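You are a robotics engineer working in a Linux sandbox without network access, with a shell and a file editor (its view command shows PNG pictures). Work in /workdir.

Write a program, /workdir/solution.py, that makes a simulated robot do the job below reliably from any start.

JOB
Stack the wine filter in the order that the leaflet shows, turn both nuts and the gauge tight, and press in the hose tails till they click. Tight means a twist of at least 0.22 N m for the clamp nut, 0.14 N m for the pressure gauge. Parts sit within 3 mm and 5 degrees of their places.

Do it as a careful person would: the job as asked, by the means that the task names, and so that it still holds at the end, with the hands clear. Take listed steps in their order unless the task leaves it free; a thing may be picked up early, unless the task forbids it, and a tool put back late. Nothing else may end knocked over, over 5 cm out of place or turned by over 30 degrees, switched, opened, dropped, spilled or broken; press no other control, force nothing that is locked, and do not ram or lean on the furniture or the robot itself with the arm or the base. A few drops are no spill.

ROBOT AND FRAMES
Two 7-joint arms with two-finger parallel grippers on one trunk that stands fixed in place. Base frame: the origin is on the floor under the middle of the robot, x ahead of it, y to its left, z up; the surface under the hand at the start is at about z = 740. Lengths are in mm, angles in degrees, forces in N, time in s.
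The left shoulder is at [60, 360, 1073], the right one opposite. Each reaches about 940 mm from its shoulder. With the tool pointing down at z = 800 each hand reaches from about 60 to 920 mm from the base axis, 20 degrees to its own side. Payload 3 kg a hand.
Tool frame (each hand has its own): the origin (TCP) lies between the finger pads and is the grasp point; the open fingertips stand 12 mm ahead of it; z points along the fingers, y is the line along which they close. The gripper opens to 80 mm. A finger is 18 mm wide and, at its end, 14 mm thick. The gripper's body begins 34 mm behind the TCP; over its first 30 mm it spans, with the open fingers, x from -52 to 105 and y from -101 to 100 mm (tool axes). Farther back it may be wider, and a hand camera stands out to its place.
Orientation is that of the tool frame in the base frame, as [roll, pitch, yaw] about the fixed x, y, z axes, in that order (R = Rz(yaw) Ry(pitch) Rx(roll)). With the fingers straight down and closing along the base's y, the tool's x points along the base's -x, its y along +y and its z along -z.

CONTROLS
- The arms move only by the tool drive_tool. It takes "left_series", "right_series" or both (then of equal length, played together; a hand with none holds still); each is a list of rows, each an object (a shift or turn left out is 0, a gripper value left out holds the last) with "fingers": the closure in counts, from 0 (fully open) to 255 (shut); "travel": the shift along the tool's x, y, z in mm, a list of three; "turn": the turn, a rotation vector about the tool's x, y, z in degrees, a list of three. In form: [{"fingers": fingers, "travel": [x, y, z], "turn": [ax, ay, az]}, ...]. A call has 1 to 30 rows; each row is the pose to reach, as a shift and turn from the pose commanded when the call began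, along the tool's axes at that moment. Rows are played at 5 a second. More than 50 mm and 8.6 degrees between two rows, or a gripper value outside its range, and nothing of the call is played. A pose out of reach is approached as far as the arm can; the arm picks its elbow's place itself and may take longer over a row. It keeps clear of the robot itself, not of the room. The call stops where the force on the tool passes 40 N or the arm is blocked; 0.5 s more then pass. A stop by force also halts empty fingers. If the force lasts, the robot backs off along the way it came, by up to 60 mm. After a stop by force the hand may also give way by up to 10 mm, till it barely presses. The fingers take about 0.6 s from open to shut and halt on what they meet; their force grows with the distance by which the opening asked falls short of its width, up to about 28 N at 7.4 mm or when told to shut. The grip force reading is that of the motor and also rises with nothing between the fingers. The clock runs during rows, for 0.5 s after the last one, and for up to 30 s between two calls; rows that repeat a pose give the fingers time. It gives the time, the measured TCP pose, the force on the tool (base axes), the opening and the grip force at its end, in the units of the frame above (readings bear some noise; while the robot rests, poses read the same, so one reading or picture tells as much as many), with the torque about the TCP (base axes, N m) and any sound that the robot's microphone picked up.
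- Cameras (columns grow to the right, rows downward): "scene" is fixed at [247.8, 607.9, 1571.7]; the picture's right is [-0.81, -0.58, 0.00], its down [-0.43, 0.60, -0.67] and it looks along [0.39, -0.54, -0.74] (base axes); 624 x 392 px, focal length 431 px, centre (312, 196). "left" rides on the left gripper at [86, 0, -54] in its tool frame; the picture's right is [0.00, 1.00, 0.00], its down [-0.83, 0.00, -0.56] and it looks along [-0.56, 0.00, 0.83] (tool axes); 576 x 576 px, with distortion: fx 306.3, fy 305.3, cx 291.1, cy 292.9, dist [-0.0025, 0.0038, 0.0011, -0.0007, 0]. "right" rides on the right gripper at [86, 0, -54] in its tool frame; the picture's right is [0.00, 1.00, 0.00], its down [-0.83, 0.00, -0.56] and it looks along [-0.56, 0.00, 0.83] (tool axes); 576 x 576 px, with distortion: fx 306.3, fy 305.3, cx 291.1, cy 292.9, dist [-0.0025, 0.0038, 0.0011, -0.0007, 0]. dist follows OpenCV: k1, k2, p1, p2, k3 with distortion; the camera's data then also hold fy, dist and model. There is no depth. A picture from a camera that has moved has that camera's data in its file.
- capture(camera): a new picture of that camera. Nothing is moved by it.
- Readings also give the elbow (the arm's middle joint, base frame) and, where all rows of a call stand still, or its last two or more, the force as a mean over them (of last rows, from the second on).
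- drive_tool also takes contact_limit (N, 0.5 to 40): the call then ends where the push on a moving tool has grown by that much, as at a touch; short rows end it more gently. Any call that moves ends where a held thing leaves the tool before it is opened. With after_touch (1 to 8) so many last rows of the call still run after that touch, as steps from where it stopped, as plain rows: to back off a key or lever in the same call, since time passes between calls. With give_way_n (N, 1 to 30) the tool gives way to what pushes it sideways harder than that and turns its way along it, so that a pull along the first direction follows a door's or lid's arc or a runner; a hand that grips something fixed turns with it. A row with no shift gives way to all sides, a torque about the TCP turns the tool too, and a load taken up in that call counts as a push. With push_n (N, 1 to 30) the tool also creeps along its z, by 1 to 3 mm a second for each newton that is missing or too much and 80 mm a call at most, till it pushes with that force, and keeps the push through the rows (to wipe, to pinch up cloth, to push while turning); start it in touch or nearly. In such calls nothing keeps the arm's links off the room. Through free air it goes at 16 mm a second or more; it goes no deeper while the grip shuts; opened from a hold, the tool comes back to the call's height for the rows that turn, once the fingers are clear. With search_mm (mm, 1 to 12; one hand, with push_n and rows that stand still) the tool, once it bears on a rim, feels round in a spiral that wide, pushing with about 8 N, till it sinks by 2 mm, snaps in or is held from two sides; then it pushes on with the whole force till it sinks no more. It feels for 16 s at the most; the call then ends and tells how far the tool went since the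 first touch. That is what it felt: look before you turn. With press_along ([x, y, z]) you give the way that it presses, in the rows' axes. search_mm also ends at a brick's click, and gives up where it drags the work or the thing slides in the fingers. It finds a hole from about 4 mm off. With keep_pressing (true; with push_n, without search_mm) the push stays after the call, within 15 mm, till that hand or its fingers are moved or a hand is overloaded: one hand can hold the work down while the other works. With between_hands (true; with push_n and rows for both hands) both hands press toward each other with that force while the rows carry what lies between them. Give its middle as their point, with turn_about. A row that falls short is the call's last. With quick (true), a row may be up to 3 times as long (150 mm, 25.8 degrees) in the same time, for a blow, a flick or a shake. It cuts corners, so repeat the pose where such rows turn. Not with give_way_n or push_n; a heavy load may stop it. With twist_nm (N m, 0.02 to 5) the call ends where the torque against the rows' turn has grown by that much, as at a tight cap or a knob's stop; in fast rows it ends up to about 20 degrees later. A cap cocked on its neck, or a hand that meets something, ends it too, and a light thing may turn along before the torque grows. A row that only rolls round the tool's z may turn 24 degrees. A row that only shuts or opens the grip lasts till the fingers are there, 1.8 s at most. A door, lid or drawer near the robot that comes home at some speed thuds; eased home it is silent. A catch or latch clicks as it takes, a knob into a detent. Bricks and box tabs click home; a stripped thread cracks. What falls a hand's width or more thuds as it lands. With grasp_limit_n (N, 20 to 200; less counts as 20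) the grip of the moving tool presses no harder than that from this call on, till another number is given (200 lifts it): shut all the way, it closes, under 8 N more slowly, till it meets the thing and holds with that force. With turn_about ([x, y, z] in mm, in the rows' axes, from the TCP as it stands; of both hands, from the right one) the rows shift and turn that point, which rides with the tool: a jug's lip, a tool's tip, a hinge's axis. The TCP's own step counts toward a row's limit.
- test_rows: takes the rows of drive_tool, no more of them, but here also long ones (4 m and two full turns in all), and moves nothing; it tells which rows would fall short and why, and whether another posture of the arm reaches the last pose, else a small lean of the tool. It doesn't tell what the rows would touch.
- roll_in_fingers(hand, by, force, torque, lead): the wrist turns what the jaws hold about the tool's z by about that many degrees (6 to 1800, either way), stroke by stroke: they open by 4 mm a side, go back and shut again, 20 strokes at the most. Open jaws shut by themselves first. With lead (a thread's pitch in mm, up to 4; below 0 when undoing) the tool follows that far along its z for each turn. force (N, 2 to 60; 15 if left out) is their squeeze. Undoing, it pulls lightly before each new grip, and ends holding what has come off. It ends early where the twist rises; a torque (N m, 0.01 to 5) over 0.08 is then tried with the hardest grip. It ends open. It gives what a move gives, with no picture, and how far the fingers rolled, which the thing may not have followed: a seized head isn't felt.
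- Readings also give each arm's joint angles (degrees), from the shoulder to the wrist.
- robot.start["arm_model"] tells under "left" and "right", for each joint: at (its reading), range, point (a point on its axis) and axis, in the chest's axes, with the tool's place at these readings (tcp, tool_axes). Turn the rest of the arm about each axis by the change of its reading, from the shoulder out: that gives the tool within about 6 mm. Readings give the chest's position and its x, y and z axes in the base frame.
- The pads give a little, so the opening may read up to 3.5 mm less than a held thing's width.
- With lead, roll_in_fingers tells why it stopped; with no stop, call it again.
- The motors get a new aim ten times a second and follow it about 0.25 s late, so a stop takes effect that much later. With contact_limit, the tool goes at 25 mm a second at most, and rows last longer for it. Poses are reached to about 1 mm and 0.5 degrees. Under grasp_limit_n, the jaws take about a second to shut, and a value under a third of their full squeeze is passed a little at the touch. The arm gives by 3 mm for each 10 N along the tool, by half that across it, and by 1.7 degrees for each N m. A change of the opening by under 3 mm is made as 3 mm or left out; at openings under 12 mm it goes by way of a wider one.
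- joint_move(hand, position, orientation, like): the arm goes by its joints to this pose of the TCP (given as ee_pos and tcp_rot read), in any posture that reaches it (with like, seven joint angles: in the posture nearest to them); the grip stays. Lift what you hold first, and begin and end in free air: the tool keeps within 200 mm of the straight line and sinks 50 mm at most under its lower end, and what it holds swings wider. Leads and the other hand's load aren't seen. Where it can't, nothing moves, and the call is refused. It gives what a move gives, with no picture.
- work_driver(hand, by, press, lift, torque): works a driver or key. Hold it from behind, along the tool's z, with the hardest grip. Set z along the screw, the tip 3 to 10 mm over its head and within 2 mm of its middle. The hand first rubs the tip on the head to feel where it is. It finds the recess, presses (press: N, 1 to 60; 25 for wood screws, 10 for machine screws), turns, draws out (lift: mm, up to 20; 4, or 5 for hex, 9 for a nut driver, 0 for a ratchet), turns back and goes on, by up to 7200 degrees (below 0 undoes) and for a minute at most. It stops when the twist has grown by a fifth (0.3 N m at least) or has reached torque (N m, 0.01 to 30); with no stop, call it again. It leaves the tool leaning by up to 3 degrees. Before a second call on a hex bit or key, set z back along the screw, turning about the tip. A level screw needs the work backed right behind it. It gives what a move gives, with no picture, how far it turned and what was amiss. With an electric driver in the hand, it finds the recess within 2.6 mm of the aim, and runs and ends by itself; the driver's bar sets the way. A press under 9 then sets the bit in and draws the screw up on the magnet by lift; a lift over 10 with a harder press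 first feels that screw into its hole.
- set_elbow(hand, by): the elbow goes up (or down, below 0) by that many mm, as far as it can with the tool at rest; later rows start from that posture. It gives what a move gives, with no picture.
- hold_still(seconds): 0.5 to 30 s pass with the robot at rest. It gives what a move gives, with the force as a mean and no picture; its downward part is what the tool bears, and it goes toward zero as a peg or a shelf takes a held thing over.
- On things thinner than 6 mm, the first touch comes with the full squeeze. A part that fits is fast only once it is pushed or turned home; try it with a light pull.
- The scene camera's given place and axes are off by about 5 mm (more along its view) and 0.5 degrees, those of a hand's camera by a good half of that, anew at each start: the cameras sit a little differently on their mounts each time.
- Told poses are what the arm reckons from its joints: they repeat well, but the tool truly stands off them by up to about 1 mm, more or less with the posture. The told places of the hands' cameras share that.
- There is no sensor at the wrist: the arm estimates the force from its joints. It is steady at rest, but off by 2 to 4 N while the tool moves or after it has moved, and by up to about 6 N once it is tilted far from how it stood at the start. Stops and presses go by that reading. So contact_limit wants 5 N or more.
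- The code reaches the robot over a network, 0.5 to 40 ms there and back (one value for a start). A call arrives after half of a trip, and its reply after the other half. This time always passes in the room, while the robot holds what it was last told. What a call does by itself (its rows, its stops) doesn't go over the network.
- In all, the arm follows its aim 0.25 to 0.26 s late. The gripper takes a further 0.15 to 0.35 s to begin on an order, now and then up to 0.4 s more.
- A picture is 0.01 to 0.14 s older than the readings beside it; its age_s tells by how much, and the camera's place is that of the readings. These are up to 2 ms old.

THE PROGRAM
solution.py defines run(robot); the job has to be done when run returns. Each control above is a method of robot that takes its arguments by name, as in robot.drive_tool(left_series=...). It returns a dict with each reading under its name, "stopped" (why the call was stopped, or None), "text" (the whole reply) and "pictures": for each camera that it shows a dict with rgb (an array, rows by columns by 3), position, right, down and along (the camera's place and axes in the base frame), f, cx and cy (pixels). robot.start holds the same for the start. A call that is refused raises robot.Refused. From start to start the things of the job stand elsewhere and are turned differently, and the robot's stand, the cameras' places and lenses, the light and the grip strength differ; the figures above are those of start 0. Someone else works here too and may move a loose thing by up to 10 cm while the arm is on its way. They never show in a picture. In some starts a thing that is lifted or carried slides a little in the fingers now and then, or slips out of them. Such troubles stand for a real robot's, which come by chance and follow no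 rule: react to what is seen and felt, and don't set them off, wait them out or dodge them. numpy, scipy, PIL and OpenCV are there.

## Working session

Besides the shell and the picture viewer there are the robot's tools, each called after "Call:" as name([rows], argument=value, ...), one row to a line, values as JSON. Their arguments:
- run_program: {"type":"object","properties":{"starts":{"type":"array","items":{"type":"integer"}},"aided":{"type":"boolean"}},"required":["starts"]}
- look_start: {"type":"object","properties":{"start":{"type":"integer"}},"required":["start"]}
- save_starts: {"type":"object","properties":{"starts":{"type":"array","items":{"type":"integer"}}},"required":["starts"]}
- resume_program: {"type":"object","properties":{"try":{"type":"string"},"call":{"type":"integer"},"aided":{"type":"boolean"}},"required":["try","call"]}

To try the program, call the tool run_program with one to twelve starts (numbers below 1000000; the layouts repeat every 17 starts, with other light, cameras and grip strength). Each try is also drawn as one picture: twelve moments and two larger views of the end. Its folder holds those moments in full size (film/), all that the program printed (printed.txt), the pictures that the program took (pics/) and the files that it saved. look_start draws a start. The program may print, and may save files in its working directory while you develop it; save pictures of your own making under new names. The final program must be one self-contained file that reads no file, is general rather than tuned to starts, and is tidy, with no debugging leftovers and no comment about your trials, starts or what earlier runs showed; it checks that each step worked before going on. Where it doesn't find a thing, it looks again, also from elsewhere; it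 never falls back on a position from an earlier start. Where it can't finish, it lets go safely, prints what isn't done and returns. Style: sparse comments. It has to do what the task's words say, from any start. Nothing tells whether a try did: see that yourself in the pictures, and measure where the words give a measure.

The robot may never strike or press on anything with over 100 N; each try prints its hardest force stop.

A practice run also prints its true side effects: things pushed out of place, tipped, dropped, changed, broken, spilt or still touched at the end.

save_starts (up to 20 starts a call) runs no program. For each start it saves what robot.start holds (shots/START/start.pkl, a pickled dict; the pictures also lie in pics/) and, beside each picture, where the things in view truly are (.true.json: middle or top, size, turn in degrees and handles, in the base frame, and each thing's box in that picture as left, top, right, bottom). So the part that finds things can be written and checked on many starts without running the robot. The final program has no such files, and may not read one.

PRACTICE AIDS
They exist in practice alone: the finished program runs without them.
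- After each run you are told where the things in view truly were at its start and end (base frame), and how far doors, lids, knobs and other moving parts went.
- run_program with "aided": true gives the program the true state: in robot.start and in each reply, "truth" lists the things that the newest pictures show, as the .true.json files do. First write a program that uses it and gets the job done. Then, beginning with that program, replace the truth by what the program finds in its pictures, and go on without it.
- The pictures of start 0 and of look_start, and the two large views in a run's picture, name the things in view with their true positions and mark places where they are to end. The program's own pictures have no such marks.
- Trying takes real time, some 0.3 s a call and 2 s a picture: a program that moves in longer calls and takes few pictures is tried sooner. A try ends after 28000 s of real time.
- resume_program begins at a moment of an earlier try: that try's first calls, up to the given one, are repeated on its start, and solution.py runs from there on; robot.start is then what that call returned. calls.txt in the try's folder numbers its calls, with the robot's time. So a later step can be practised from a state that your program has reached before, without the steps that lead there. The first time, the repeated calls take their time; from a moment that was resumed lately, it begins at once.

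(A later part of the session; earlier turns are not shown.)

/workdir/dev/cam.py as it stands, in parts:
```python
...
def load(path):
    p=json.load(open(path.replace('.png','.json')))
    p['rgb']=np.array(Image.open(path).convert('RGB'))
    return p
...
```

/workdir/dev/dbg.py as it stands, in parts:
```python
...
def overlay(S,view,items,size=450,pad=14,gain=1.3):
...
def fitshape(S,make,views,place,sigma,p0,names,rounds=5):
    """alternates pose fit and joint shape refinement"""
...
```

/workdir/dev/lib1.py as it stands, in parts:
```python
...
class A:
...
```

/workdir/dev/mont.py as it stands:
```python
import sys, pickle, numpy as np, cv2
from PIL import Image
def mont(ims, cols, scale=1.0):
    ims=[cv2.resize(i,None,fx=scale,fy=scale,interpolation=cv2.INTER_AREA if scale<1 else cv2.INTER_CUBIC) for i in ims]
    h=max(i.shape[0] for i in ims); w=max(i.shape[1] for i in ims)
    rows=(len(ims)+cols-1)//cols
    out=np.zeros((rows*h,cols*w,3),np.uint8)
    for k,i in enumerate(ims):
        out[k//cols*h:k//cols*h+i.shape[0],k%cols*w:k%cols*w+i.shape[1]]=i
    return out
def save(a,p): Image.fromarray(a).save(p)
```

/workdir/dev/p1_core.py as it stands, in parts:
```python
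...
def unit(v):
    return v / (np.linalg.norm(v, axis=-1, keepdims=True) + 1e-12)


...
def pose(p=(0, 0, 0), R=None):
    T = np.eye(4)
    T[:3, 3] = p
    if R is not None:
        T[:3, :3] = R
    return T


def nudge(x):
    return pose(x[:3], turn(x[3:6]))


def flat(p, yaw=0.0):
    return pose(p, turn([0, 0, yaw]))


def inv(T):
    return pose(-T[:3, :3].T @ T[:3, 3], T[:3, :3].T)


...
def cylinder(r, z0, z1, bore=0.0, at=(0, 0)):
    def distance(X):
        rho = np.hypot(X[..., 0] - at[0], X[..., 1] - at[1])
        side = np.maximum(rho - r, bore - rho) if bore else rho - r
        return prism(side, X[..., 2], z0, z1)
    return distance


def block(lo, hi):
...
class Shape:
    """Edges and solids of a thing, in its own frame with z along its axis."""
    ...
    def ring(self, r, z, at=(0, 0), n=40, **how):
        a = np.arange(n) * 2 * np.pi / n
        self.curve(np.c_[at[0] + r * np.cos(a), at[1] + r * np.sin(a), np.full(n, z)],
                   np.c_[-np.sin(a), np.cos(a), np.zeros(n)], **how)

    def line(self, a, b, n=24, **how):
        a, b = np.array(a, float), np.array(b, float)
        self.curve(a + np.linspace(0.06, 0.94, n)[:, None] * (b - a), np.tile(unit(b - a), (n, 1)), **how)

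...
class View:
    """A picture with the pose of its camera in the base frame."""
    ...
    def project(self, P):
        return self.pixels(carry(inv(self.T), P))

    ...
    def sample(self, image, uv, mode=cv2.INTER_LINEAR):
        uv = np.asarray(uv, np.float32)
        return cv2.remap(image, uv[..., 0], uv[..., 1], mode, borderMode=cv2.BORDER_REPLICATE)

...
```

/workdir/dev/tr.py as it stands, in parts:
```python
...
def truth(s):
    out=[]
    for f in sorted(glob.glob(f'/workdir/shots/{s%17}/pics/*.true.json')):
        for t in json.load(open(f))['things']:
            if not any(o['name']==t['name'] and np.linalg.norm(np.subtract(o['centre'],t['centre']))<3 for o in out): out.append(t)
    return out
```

View /workdir/view/b.png

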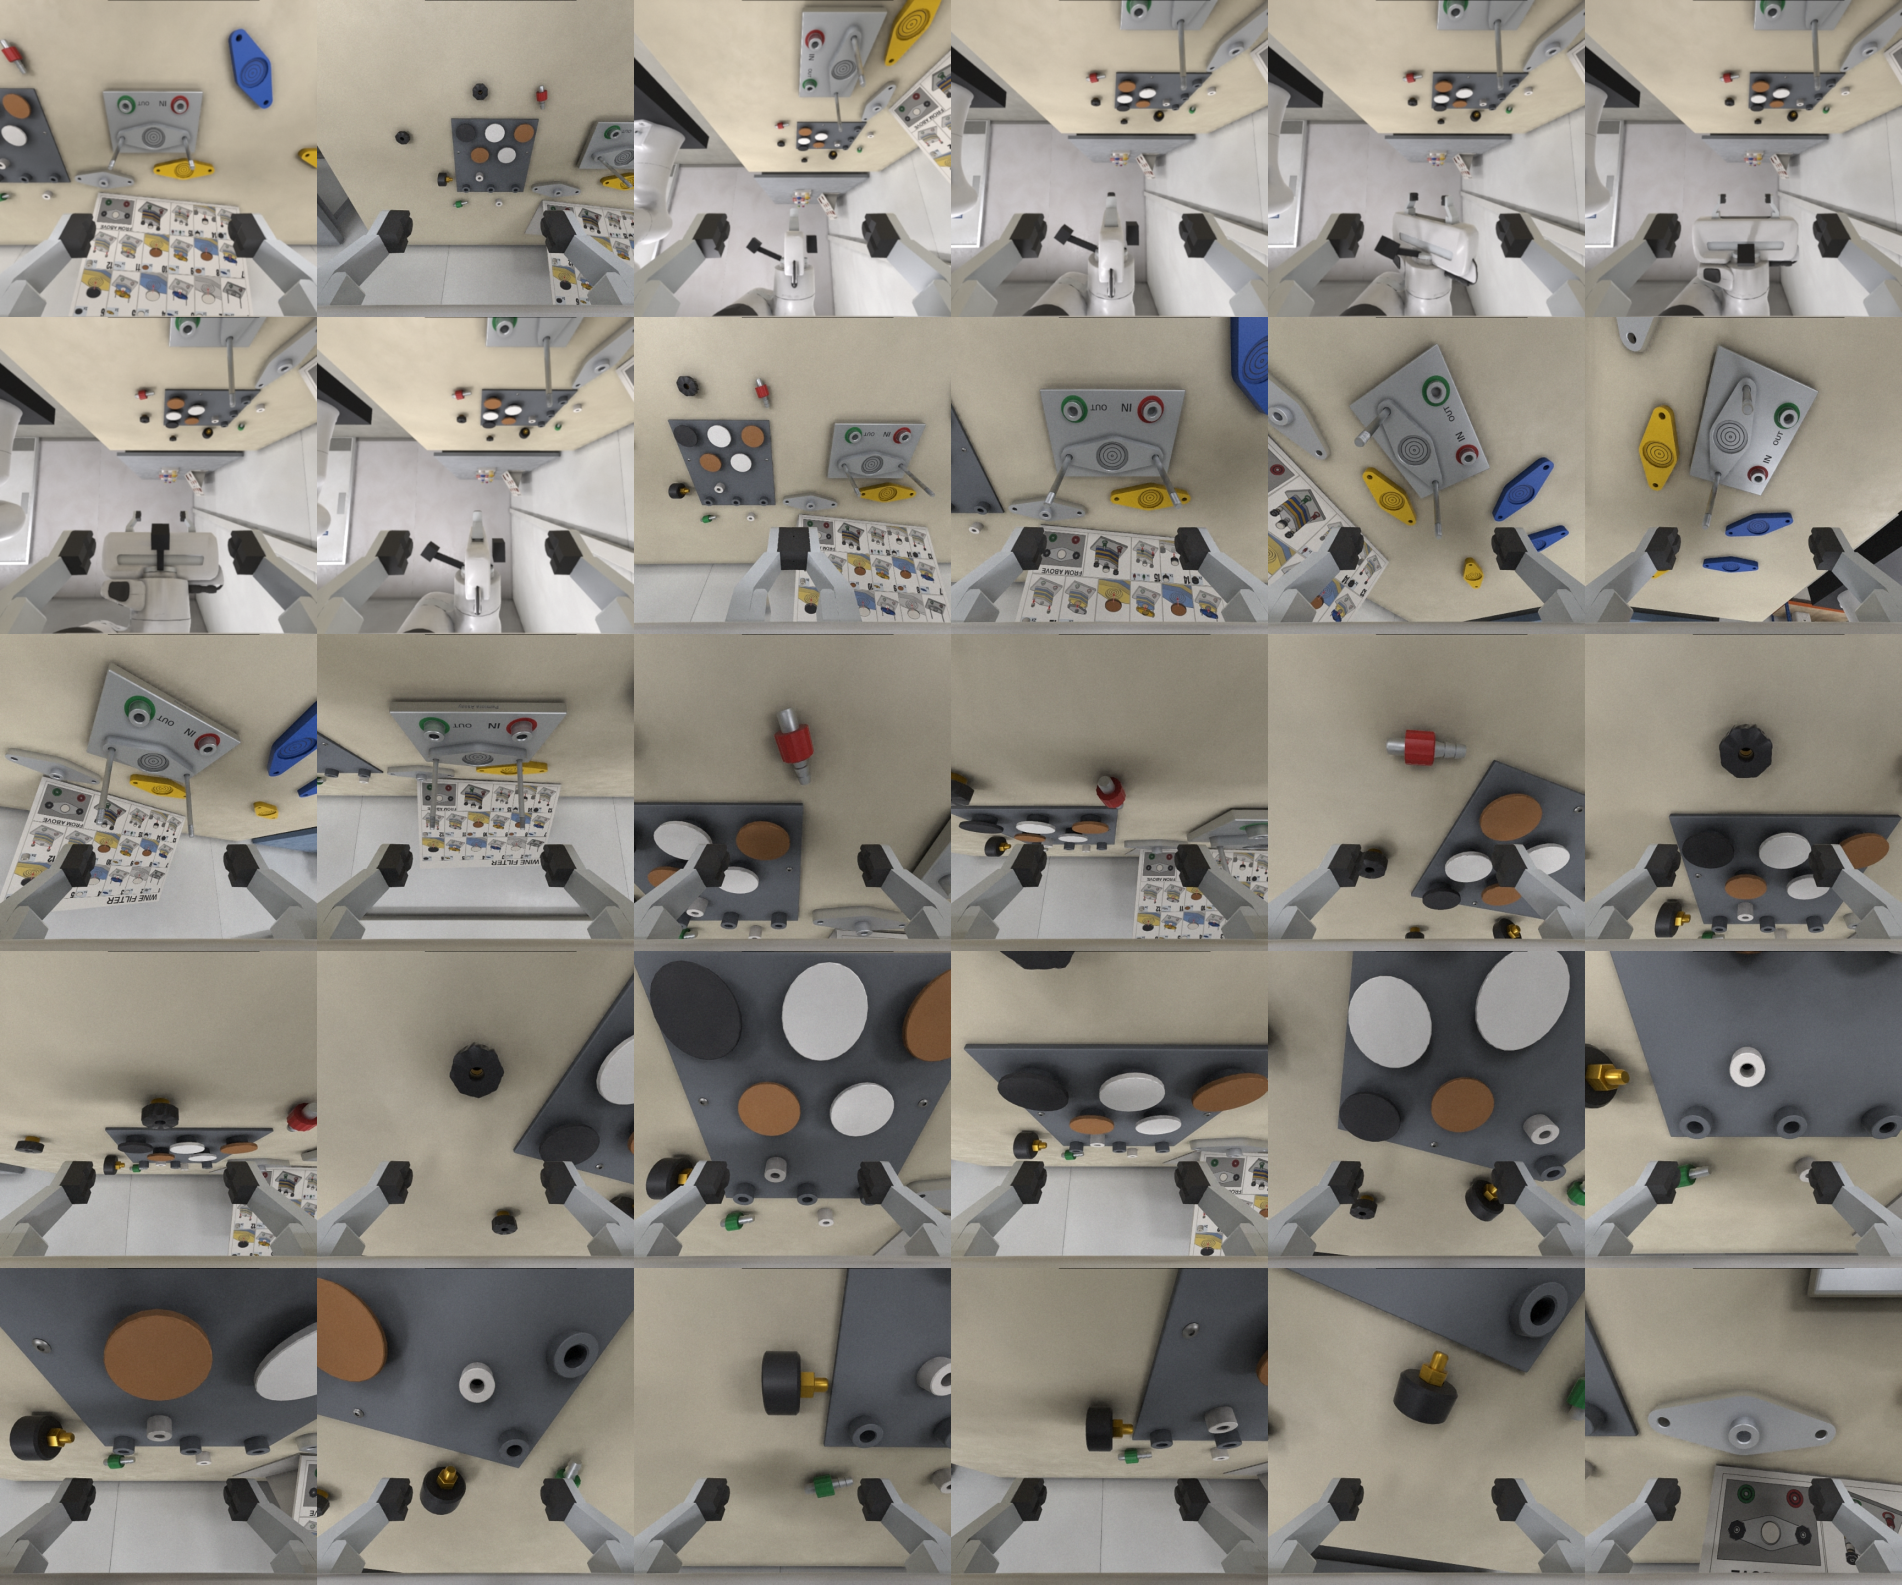

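```bash
cd /workdir && python - <<'E'
import sys,glob; sys.path.insert(0,'dev')
from mont import *
ims=[np.array(Image.open(f'runs/004_start0/pics/{n}_left.png').convert('RGB'))[330:576,140:440] for n in ('006','008','010','013','015')]
save(mont(ims,3,2.0),'view/a.png')
E
cat > dev/m_tray.py <<'E'
import sys,pickle; sys.path.insert(0,'/workdir/dev')
import p1_core as S
from p1_core import *; from tr import truth; from dbg import *
MOUNT=pose([86,0,-54],np.array([[0,1,0],[-.8276,0,-.5613],[-.5613,0,.8276]]).T)
def tray(p):
    hx,hy,sx,sy,sr,sh,hr=p; s=Shape()
    for a,b in (((-hx,-hy),(-hx,hy)),((hx,-hy),(hx,hy)),((-hx,-hy),(hx,-hy)),((-hx,hy),(hx,hy))): s.line((*a,5),(*b,5),40)
    s.solids.append(block((-hx,-hy,0),(hx,hy,5)))
    for y in (-sy,0,sy):
        s.ring(sr,sh,(sx,y),20); s.ring(hr,sh,(sx,y),20); s.solids.append(cylinder(sr,0,sh,at=(sx,y)))
    return s
for s in (1,3,11,8,2):
    st,log=pickle.load(open(f'runs/010_start{s}/log.pkl','rb')); b=[t for t in truth(s) if t['name'].startswith('black')][0]['centre']
    vs=[View(log[i]['pic'],log[i]['T']@MOUNT) for i in (1,2,3,4)]
    T=pose([b[0]+85,b[1]+70,740])
    def place(x): return [inv(v.T@nudge(x[3:]))@T@flat([x[0],x[1],0],x[2]) for v in vs]
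    x,p=fitshape(S,lambda p:[tray(p)]*4,vs,place,[8,8,2,2,2,2,.3,.3,.3],[115,104,100,70,12.4,19,6.3],'hx hy sx sy sr sh hr'.split())
    c=T[:3,3]+[x[0],x[1],0]; print(x,[(np.array(t['centre'][:2])-c[:2]).round().tolist() for t in truth(s) if 'disc' in t['name']])
save(mont([overlay(S,v,[(tray(p),t,[])]) for v,t in zip(vs,place(x))],4),'view/b.png')
E
python dev/m_tray.py
```

```text
rms 0.253 hx=113.48(0.25) hy=105.73(0.11) sx=99.06(0.35) sy=72.29(0.24) sr=10.27(0.19) sh=21.37(0.55) hr=7.31(0.20)
[ 1.45  0.4   0.09 -0.03  2.02 -1.78  0.24  0.04 -0.13] [[-82.0, -1.0], [-19.0, 34.0], [-86.0, -70.0], [-82.0, 65.0], [-19.0, -36.0]]
rms 0.295 hx=120.25(0.10) hy=105.82(0.12) sx=103.23(0.27) sy=72.53(0.24) sr=11.61(0.19) sh=13.47(0.47) hr=6.66(0.18)
[-2.78 -2.15 -0.06  0.11 -1.49  4.6   0.39 -0.2  -0.08] [[-82.0, 2.0], [-12.0, 44.0], [-82.0, -68.0], [-78.0, 74.0], [-12.0, -30.0]]
rms 0.231 hx=117.87(0.23) hy=105.92(0.11) sx=99.41(0.29) sy=68.60(0.24) sr=11.73(0.15) sh=21.34(0.37) hr=5.64(0.15)
[ 0.03 -1.62  0.01  0.04  1.11  0.66  0.22  0.08  0.06] [[-85.0, 2.0], [-22.0, 37.0], [-85.0, -68.0], [-87.0, 72.0], [-22.0, -33.0]]
rms 0.272 hx=115.70(0.20) hy=105.76(0.11) sx=92.23(0.27) sy=68.87(0.23) sr=11.77(0.14) sh=21.26(0.35) hr=5.94(0.14)
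[ 6.15  1.34  0.07  0.01  3.15 -4.39 -0.05  0.28  0.03] [[-91.0, -1.0], [-28.0, 34.0], [-91.0, -71.0], [-94.0, 72.0], [-28.0, -36.0]]
rms 0.25 hx=120.60(0.13) hy=105.78(0.10) sx=96.82(0.25) sy=68.58(0.24) sr=11.76(0.15) sh=21.57(0.37) hr=5.78(0.15)
[ 0.66  0.82  0.05 -0.14  0.23  0.24 -0.08  0.11 -0.09] [[-86.0, -1.0], [-23.0, 34.0], [-86.0, -71.0], [-86.0, 69.0], [-23.0, -36.0]]
```

View /workdir/view/a.png

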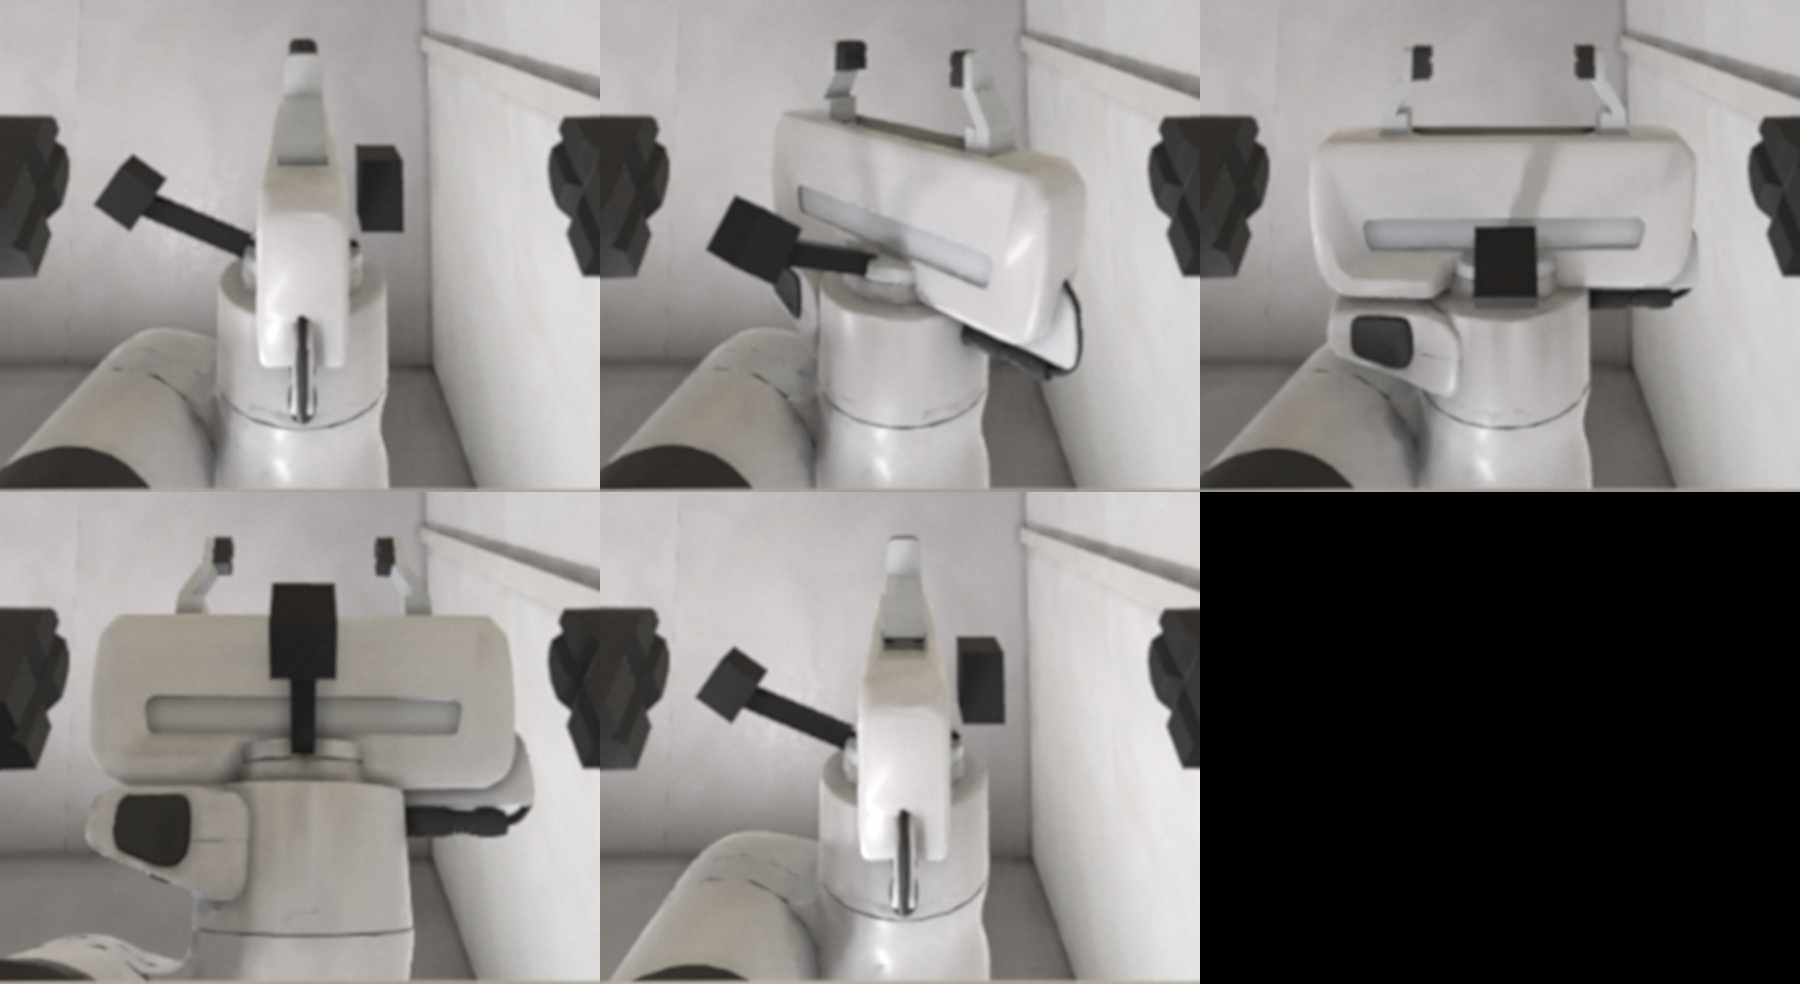

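View /workdir/view/b.png

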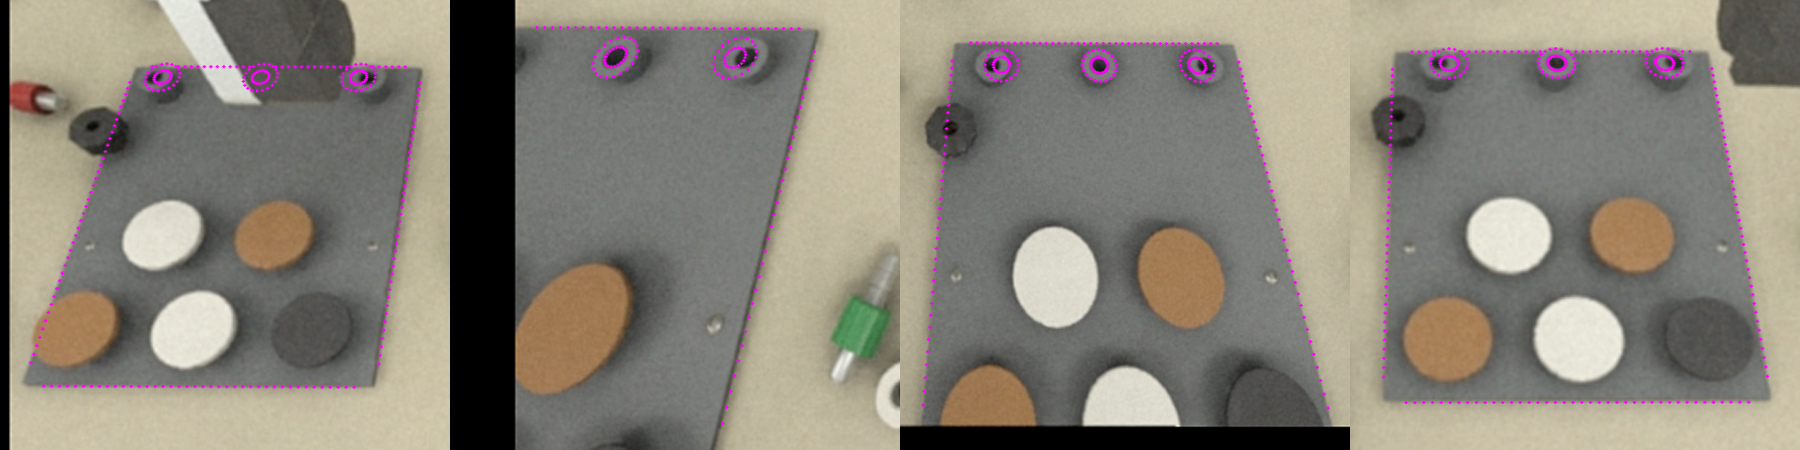

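```bash
cd /workdir && sed -i 's/\[115,104,100,70,12.4,19,6.3\]/[120,105.8,100,76,12,19,6]/' dev/m_tray.py && python dev/m_tray.py; python - <<'E'
import sys,glob,pickle; sys.path.insert(0,'dev')
from mont import *
ims=[]
for s in (0,7):
    st,log=pickle.load(open(f'runs/010_start{s}/log.pkl','rb'))
    ims+=[log[i]['pic']['rgb'] for i in (3,6)]+[st['pictures']['scene']['rgb']]
save(mont(ims,3),'view/a.png')
E
```

```text
rms 0.259 hx=119.09(0.25) hy=105.73(0.11) sx=99.29(0.35) sy=74.44(0.27) sr=8.70(0.15) sh=21.02(0.56) hr=8.68(0.16)
[ 2.19  0.49  0.04 -0.04  2.03 -1.78  0.28  0.05 -0.11] [[-83.0, -1.0], [-20.0, 34.0], [-87.0, -70.0], [-83.0, 65.0], [-20.0, -36.0]]
rms 0.321 hx=120.28(0.11) hy=105.65(0.14) sx=99.82(0.23) sy=76.32(0.18) sr=8.94(0.14) sh=14.01(0.37) hr=8.89(0.14)
[-4.11 -1.15  0.22  0.01 -3.7   4.56  0.27 -0.11 -0.1 ] [[-81.0, 1.0], [-11.0, 43.0], [-81.0, -69.0], [-77.0, 73.0], [-11.0, -31.0]]
rms 0.232 hx=120.47(0.10) hy=105.92(0.11) sx=96.72(0.19) sy=75.09(0.14) sr=11.74(0.11) sh=21.47(0.32) hr=5.41(0.11)
[ 2.45 -1.29 -0.    0.05  0.96  0.57  0.22  0.12  0.09] [[-87.0, 1.0], [-24.0, 36.0], [-87.0, -69.0], [-89.0, 71.0], [-24.0, -34.0]]
rms 0.255 hx=120.37(0.11) hy=105.77(0.11) sx=96.84(0.18) sy=74.99(0.14) sr=11.71(0.10) sh=21.28(0.33) hr=5.83(0.11)
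[ 1.99  1.62  0.06  0.04  3.28 -4.19 -0.09  0.3   0.06] [[-87.0, -2.0], [-24.0, 33.0], [-87.0, -72.0], [-90.0, 71.0], [-24.0, -37.0]]
rms 0.216 hx=120.61(0.13) hy=105.77(0.10) sx=96.82(0.22) sy=74.91(0.15) sr=11.74(0.11) sh=21.47(0.34) hr=5.62(0.12)
[ 0.65  1.04  0.05 -0.17  0.16  0.26 -0.08  0.14 -0.08] [[-86.0, -1.0], [-23.0, 34.0], [-86.0, -71.0], [-86.0, 69.0], [-23.0, -36.0]]
```

View /workdir/view/a.png

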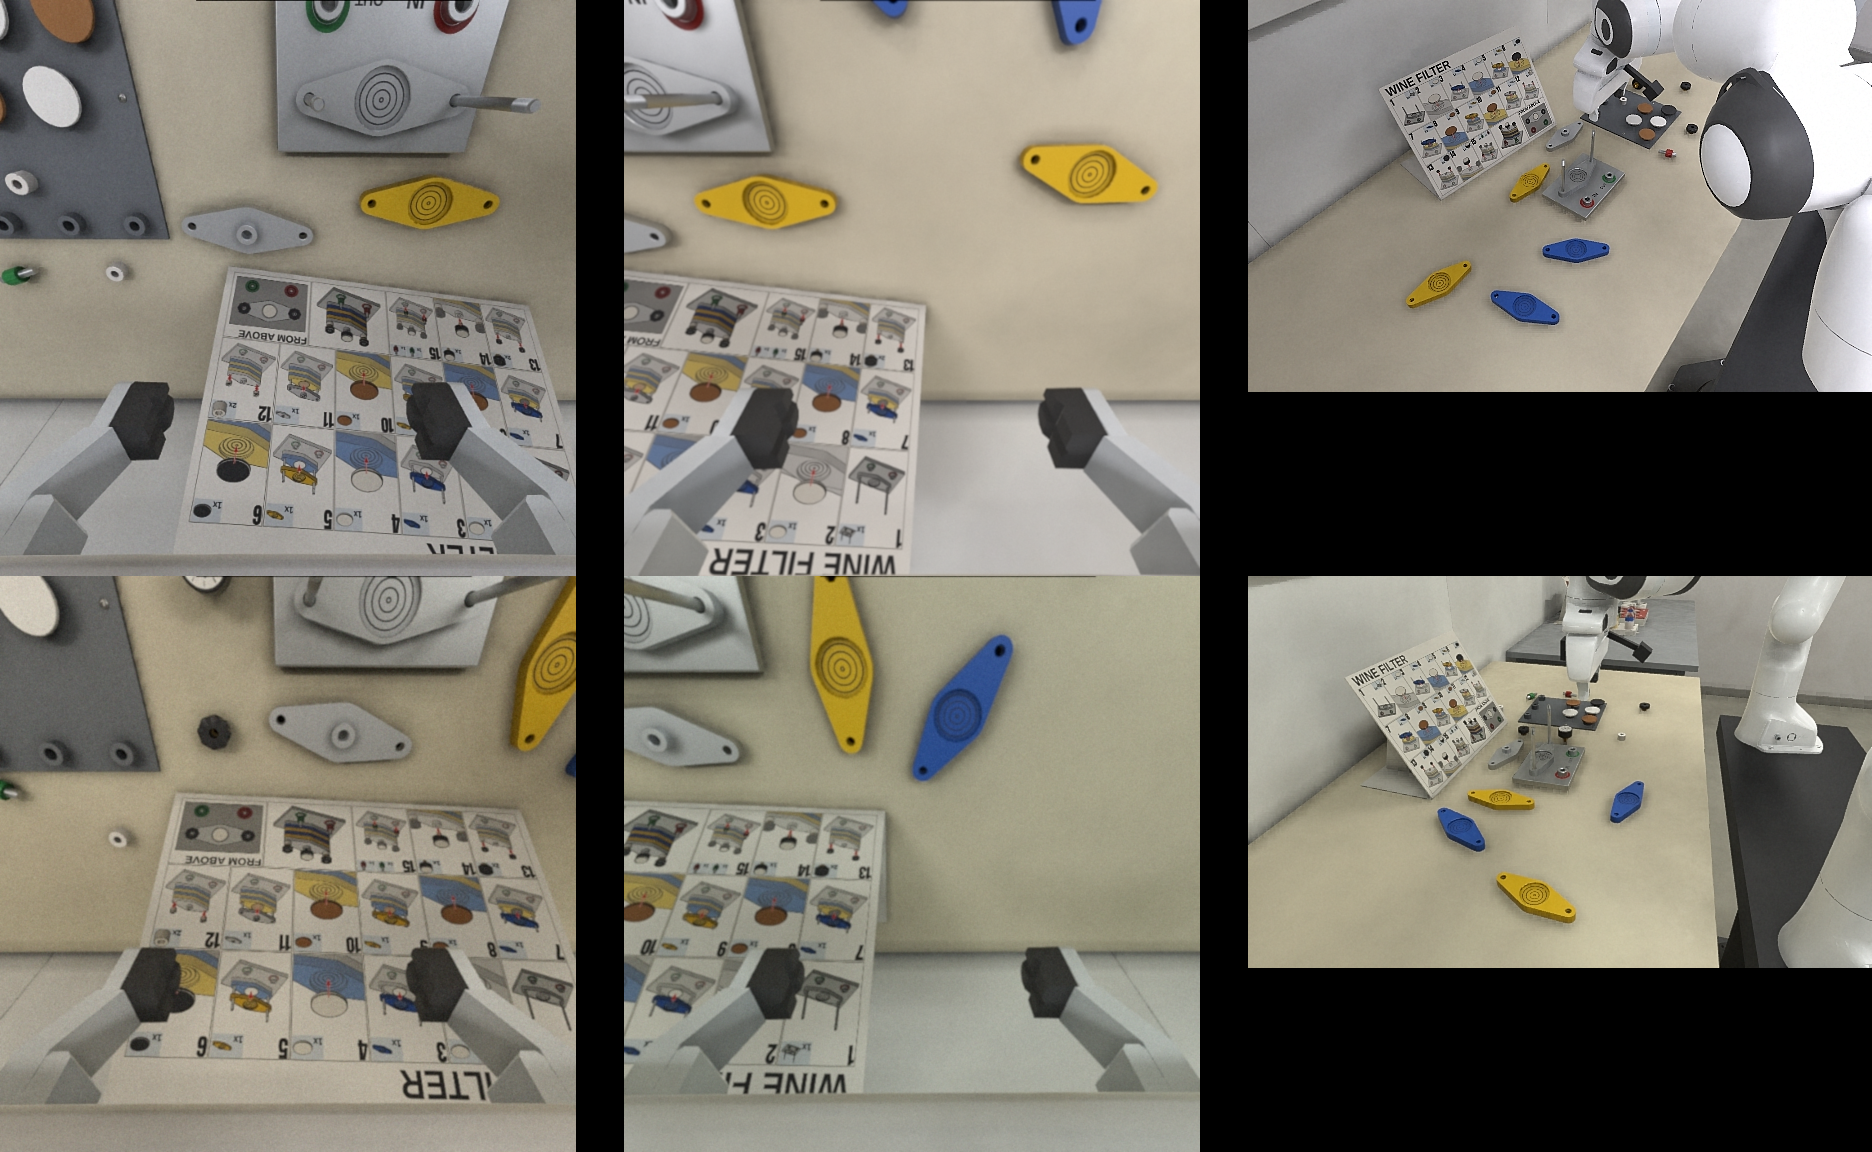

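```bash
cd /workdir && cat > dev/m_leaf.py <<'E'
import sys,pickle; sys.path.insert(0,'/workdir/dev')
from p1_core import *; from mont import *
np.set_printoptions(precision=2,suppress=True,linewidth=170)
MOUNT=pose([86,0,-54],np.array([[0,1,0],[-.8276,0,-.5613],[-.5613,0,.8276]]).T)
def ray(v,uv): return unit(np.c_[(uv-v.centre)/v.focal,np.ones(len(uv))]@v.T[:3,:3].T)
sift=cv2.SIFT_create(); ims=[]
for s in range(12):
    st,log=pickle.load(open(f'runs/010_start{s}/log.pkl','rb')); vs=[View(l['pic'],l['T']@MOUNT) for l in log]
    F=[sift.detectAndCompute(cv2.resize(cv2.cvtColor(v.rgb,cv2.COLOR_RGB2GRAY),None,fx=2,fy=2),None) for v in vs]; P=[]
    for i,j in ((6,7),(3,4),(3,6),(5,6),(4,7)):
        m=[a for a,b in cv2.BFMatcher().knnMatch(F[i][1],F[j][1],2) if a.distance<0.8*b.distance]
        a=ray(vs[i],np.array([F[i][0][k.queryIdx].pt for k in m])/2-.25); b=ray(vs[j],np.array([F[j][0][k.trainIdx].pt for k in m])/2-.25)
        for p,q in zip(a,b):
            t=np.linalg.lstsq(np.c_[p,-q],vs[j].T[:3,3]-vs[i].T[:3,3],rcond=None)[0]; A=vs[i].T[:3,3]+t[0]*p; B=vs[j].T[:3,3]+t[1]*q
            if np.linalg.norm(A-B)<6 and t[0]>100 and 800<A[0]<1150 and 760<A[2]<1100: P.append((A+B)/2)
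    P=np.array(P); keep=np.ones(len(P),bool)
    for th in (60,30,15,10,8):
        c=np.linalg.lstsq(np.c_[np.ones(len(P)),P[:,1],P[:,2]-740][keep],P[keep,0],rcond=None)[0]; keep=abs(np.c_[np.ones(len(P)),P[:,1],P[:,2]-740]@c-P[:,0])<th
    print(s,keep.sum(),c,'yaw',np.degrees(np.arctan(-c[1])).round(1),'lean',np.degrees(np.arctan(c[2])).round(1))
    if s in (0,7,2):
        ex=unit(np.array([c[1],1,0])); n=unit(np.array([1,-c[1],-c[2]])); ey=np.cross(n,ex); O=np.array([c[0],0,740]); y0=P[keep,1].mean()
        a,b=np.meshgrid(np.arange(300,-300,-1.)+y0,np.arange(380,-40,-1.)); X=O+a[...,None]*ex+b[...,None]*ey
        sc=st['pictures']['scene']; M=np.array([sc['right'],sc['down'],sc['along']]).T
        for v in (vs[6] if s==2 else vs[3],View(sc,pose(sc['position'],M))):
            im=v.sample(v.rgb,v.project(X)).copy(); im[380,::4]=(255,0,0); im[80,::4]=(255,0,0); im[::4,100]=(255,0,0); im[::4,500]=(255,0,0); ims.append(im)
save(mont(ims[::2]+ims[1::2],3),'view/a.png')
E
python dev/m_leaf.py
```

```text
0 475 [872.13   0.15   0.57] yaw -8.7 lean 29.6
1 520 [808.04   0.1    0.57] yaw -5.5 lean 29.6
2 344 [867.41   0.07   0.54] yaw -3.7 lean 28.2
3 467 [748.32   0.23   0.56] yaw -12.8 lean 29.3
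4 307 [883.73  -0.05   0.47] yaw 2.6 lean 25.1
5 341 [880.     0.02   0.56] yaw -0.9 lean 29.3
6 474 [822.62  -0.09   0.56] yaw 5.2 lean 29.2
7 301 [803.1    0.06   0.56] yaw -3.2 lean 29.0
8 323 [797.17   0.05   0.55] yaw -2.6 lean 28.6
9 460 [829.72  -0.17   0.57] yaw 9.5 lean 29.8
10 324 [853.2   -0.04   0.56] yaw 2.5 lean 29.3
11 539 [830.21   0.08   0.58] yaw -4.4 lean 30.0
```

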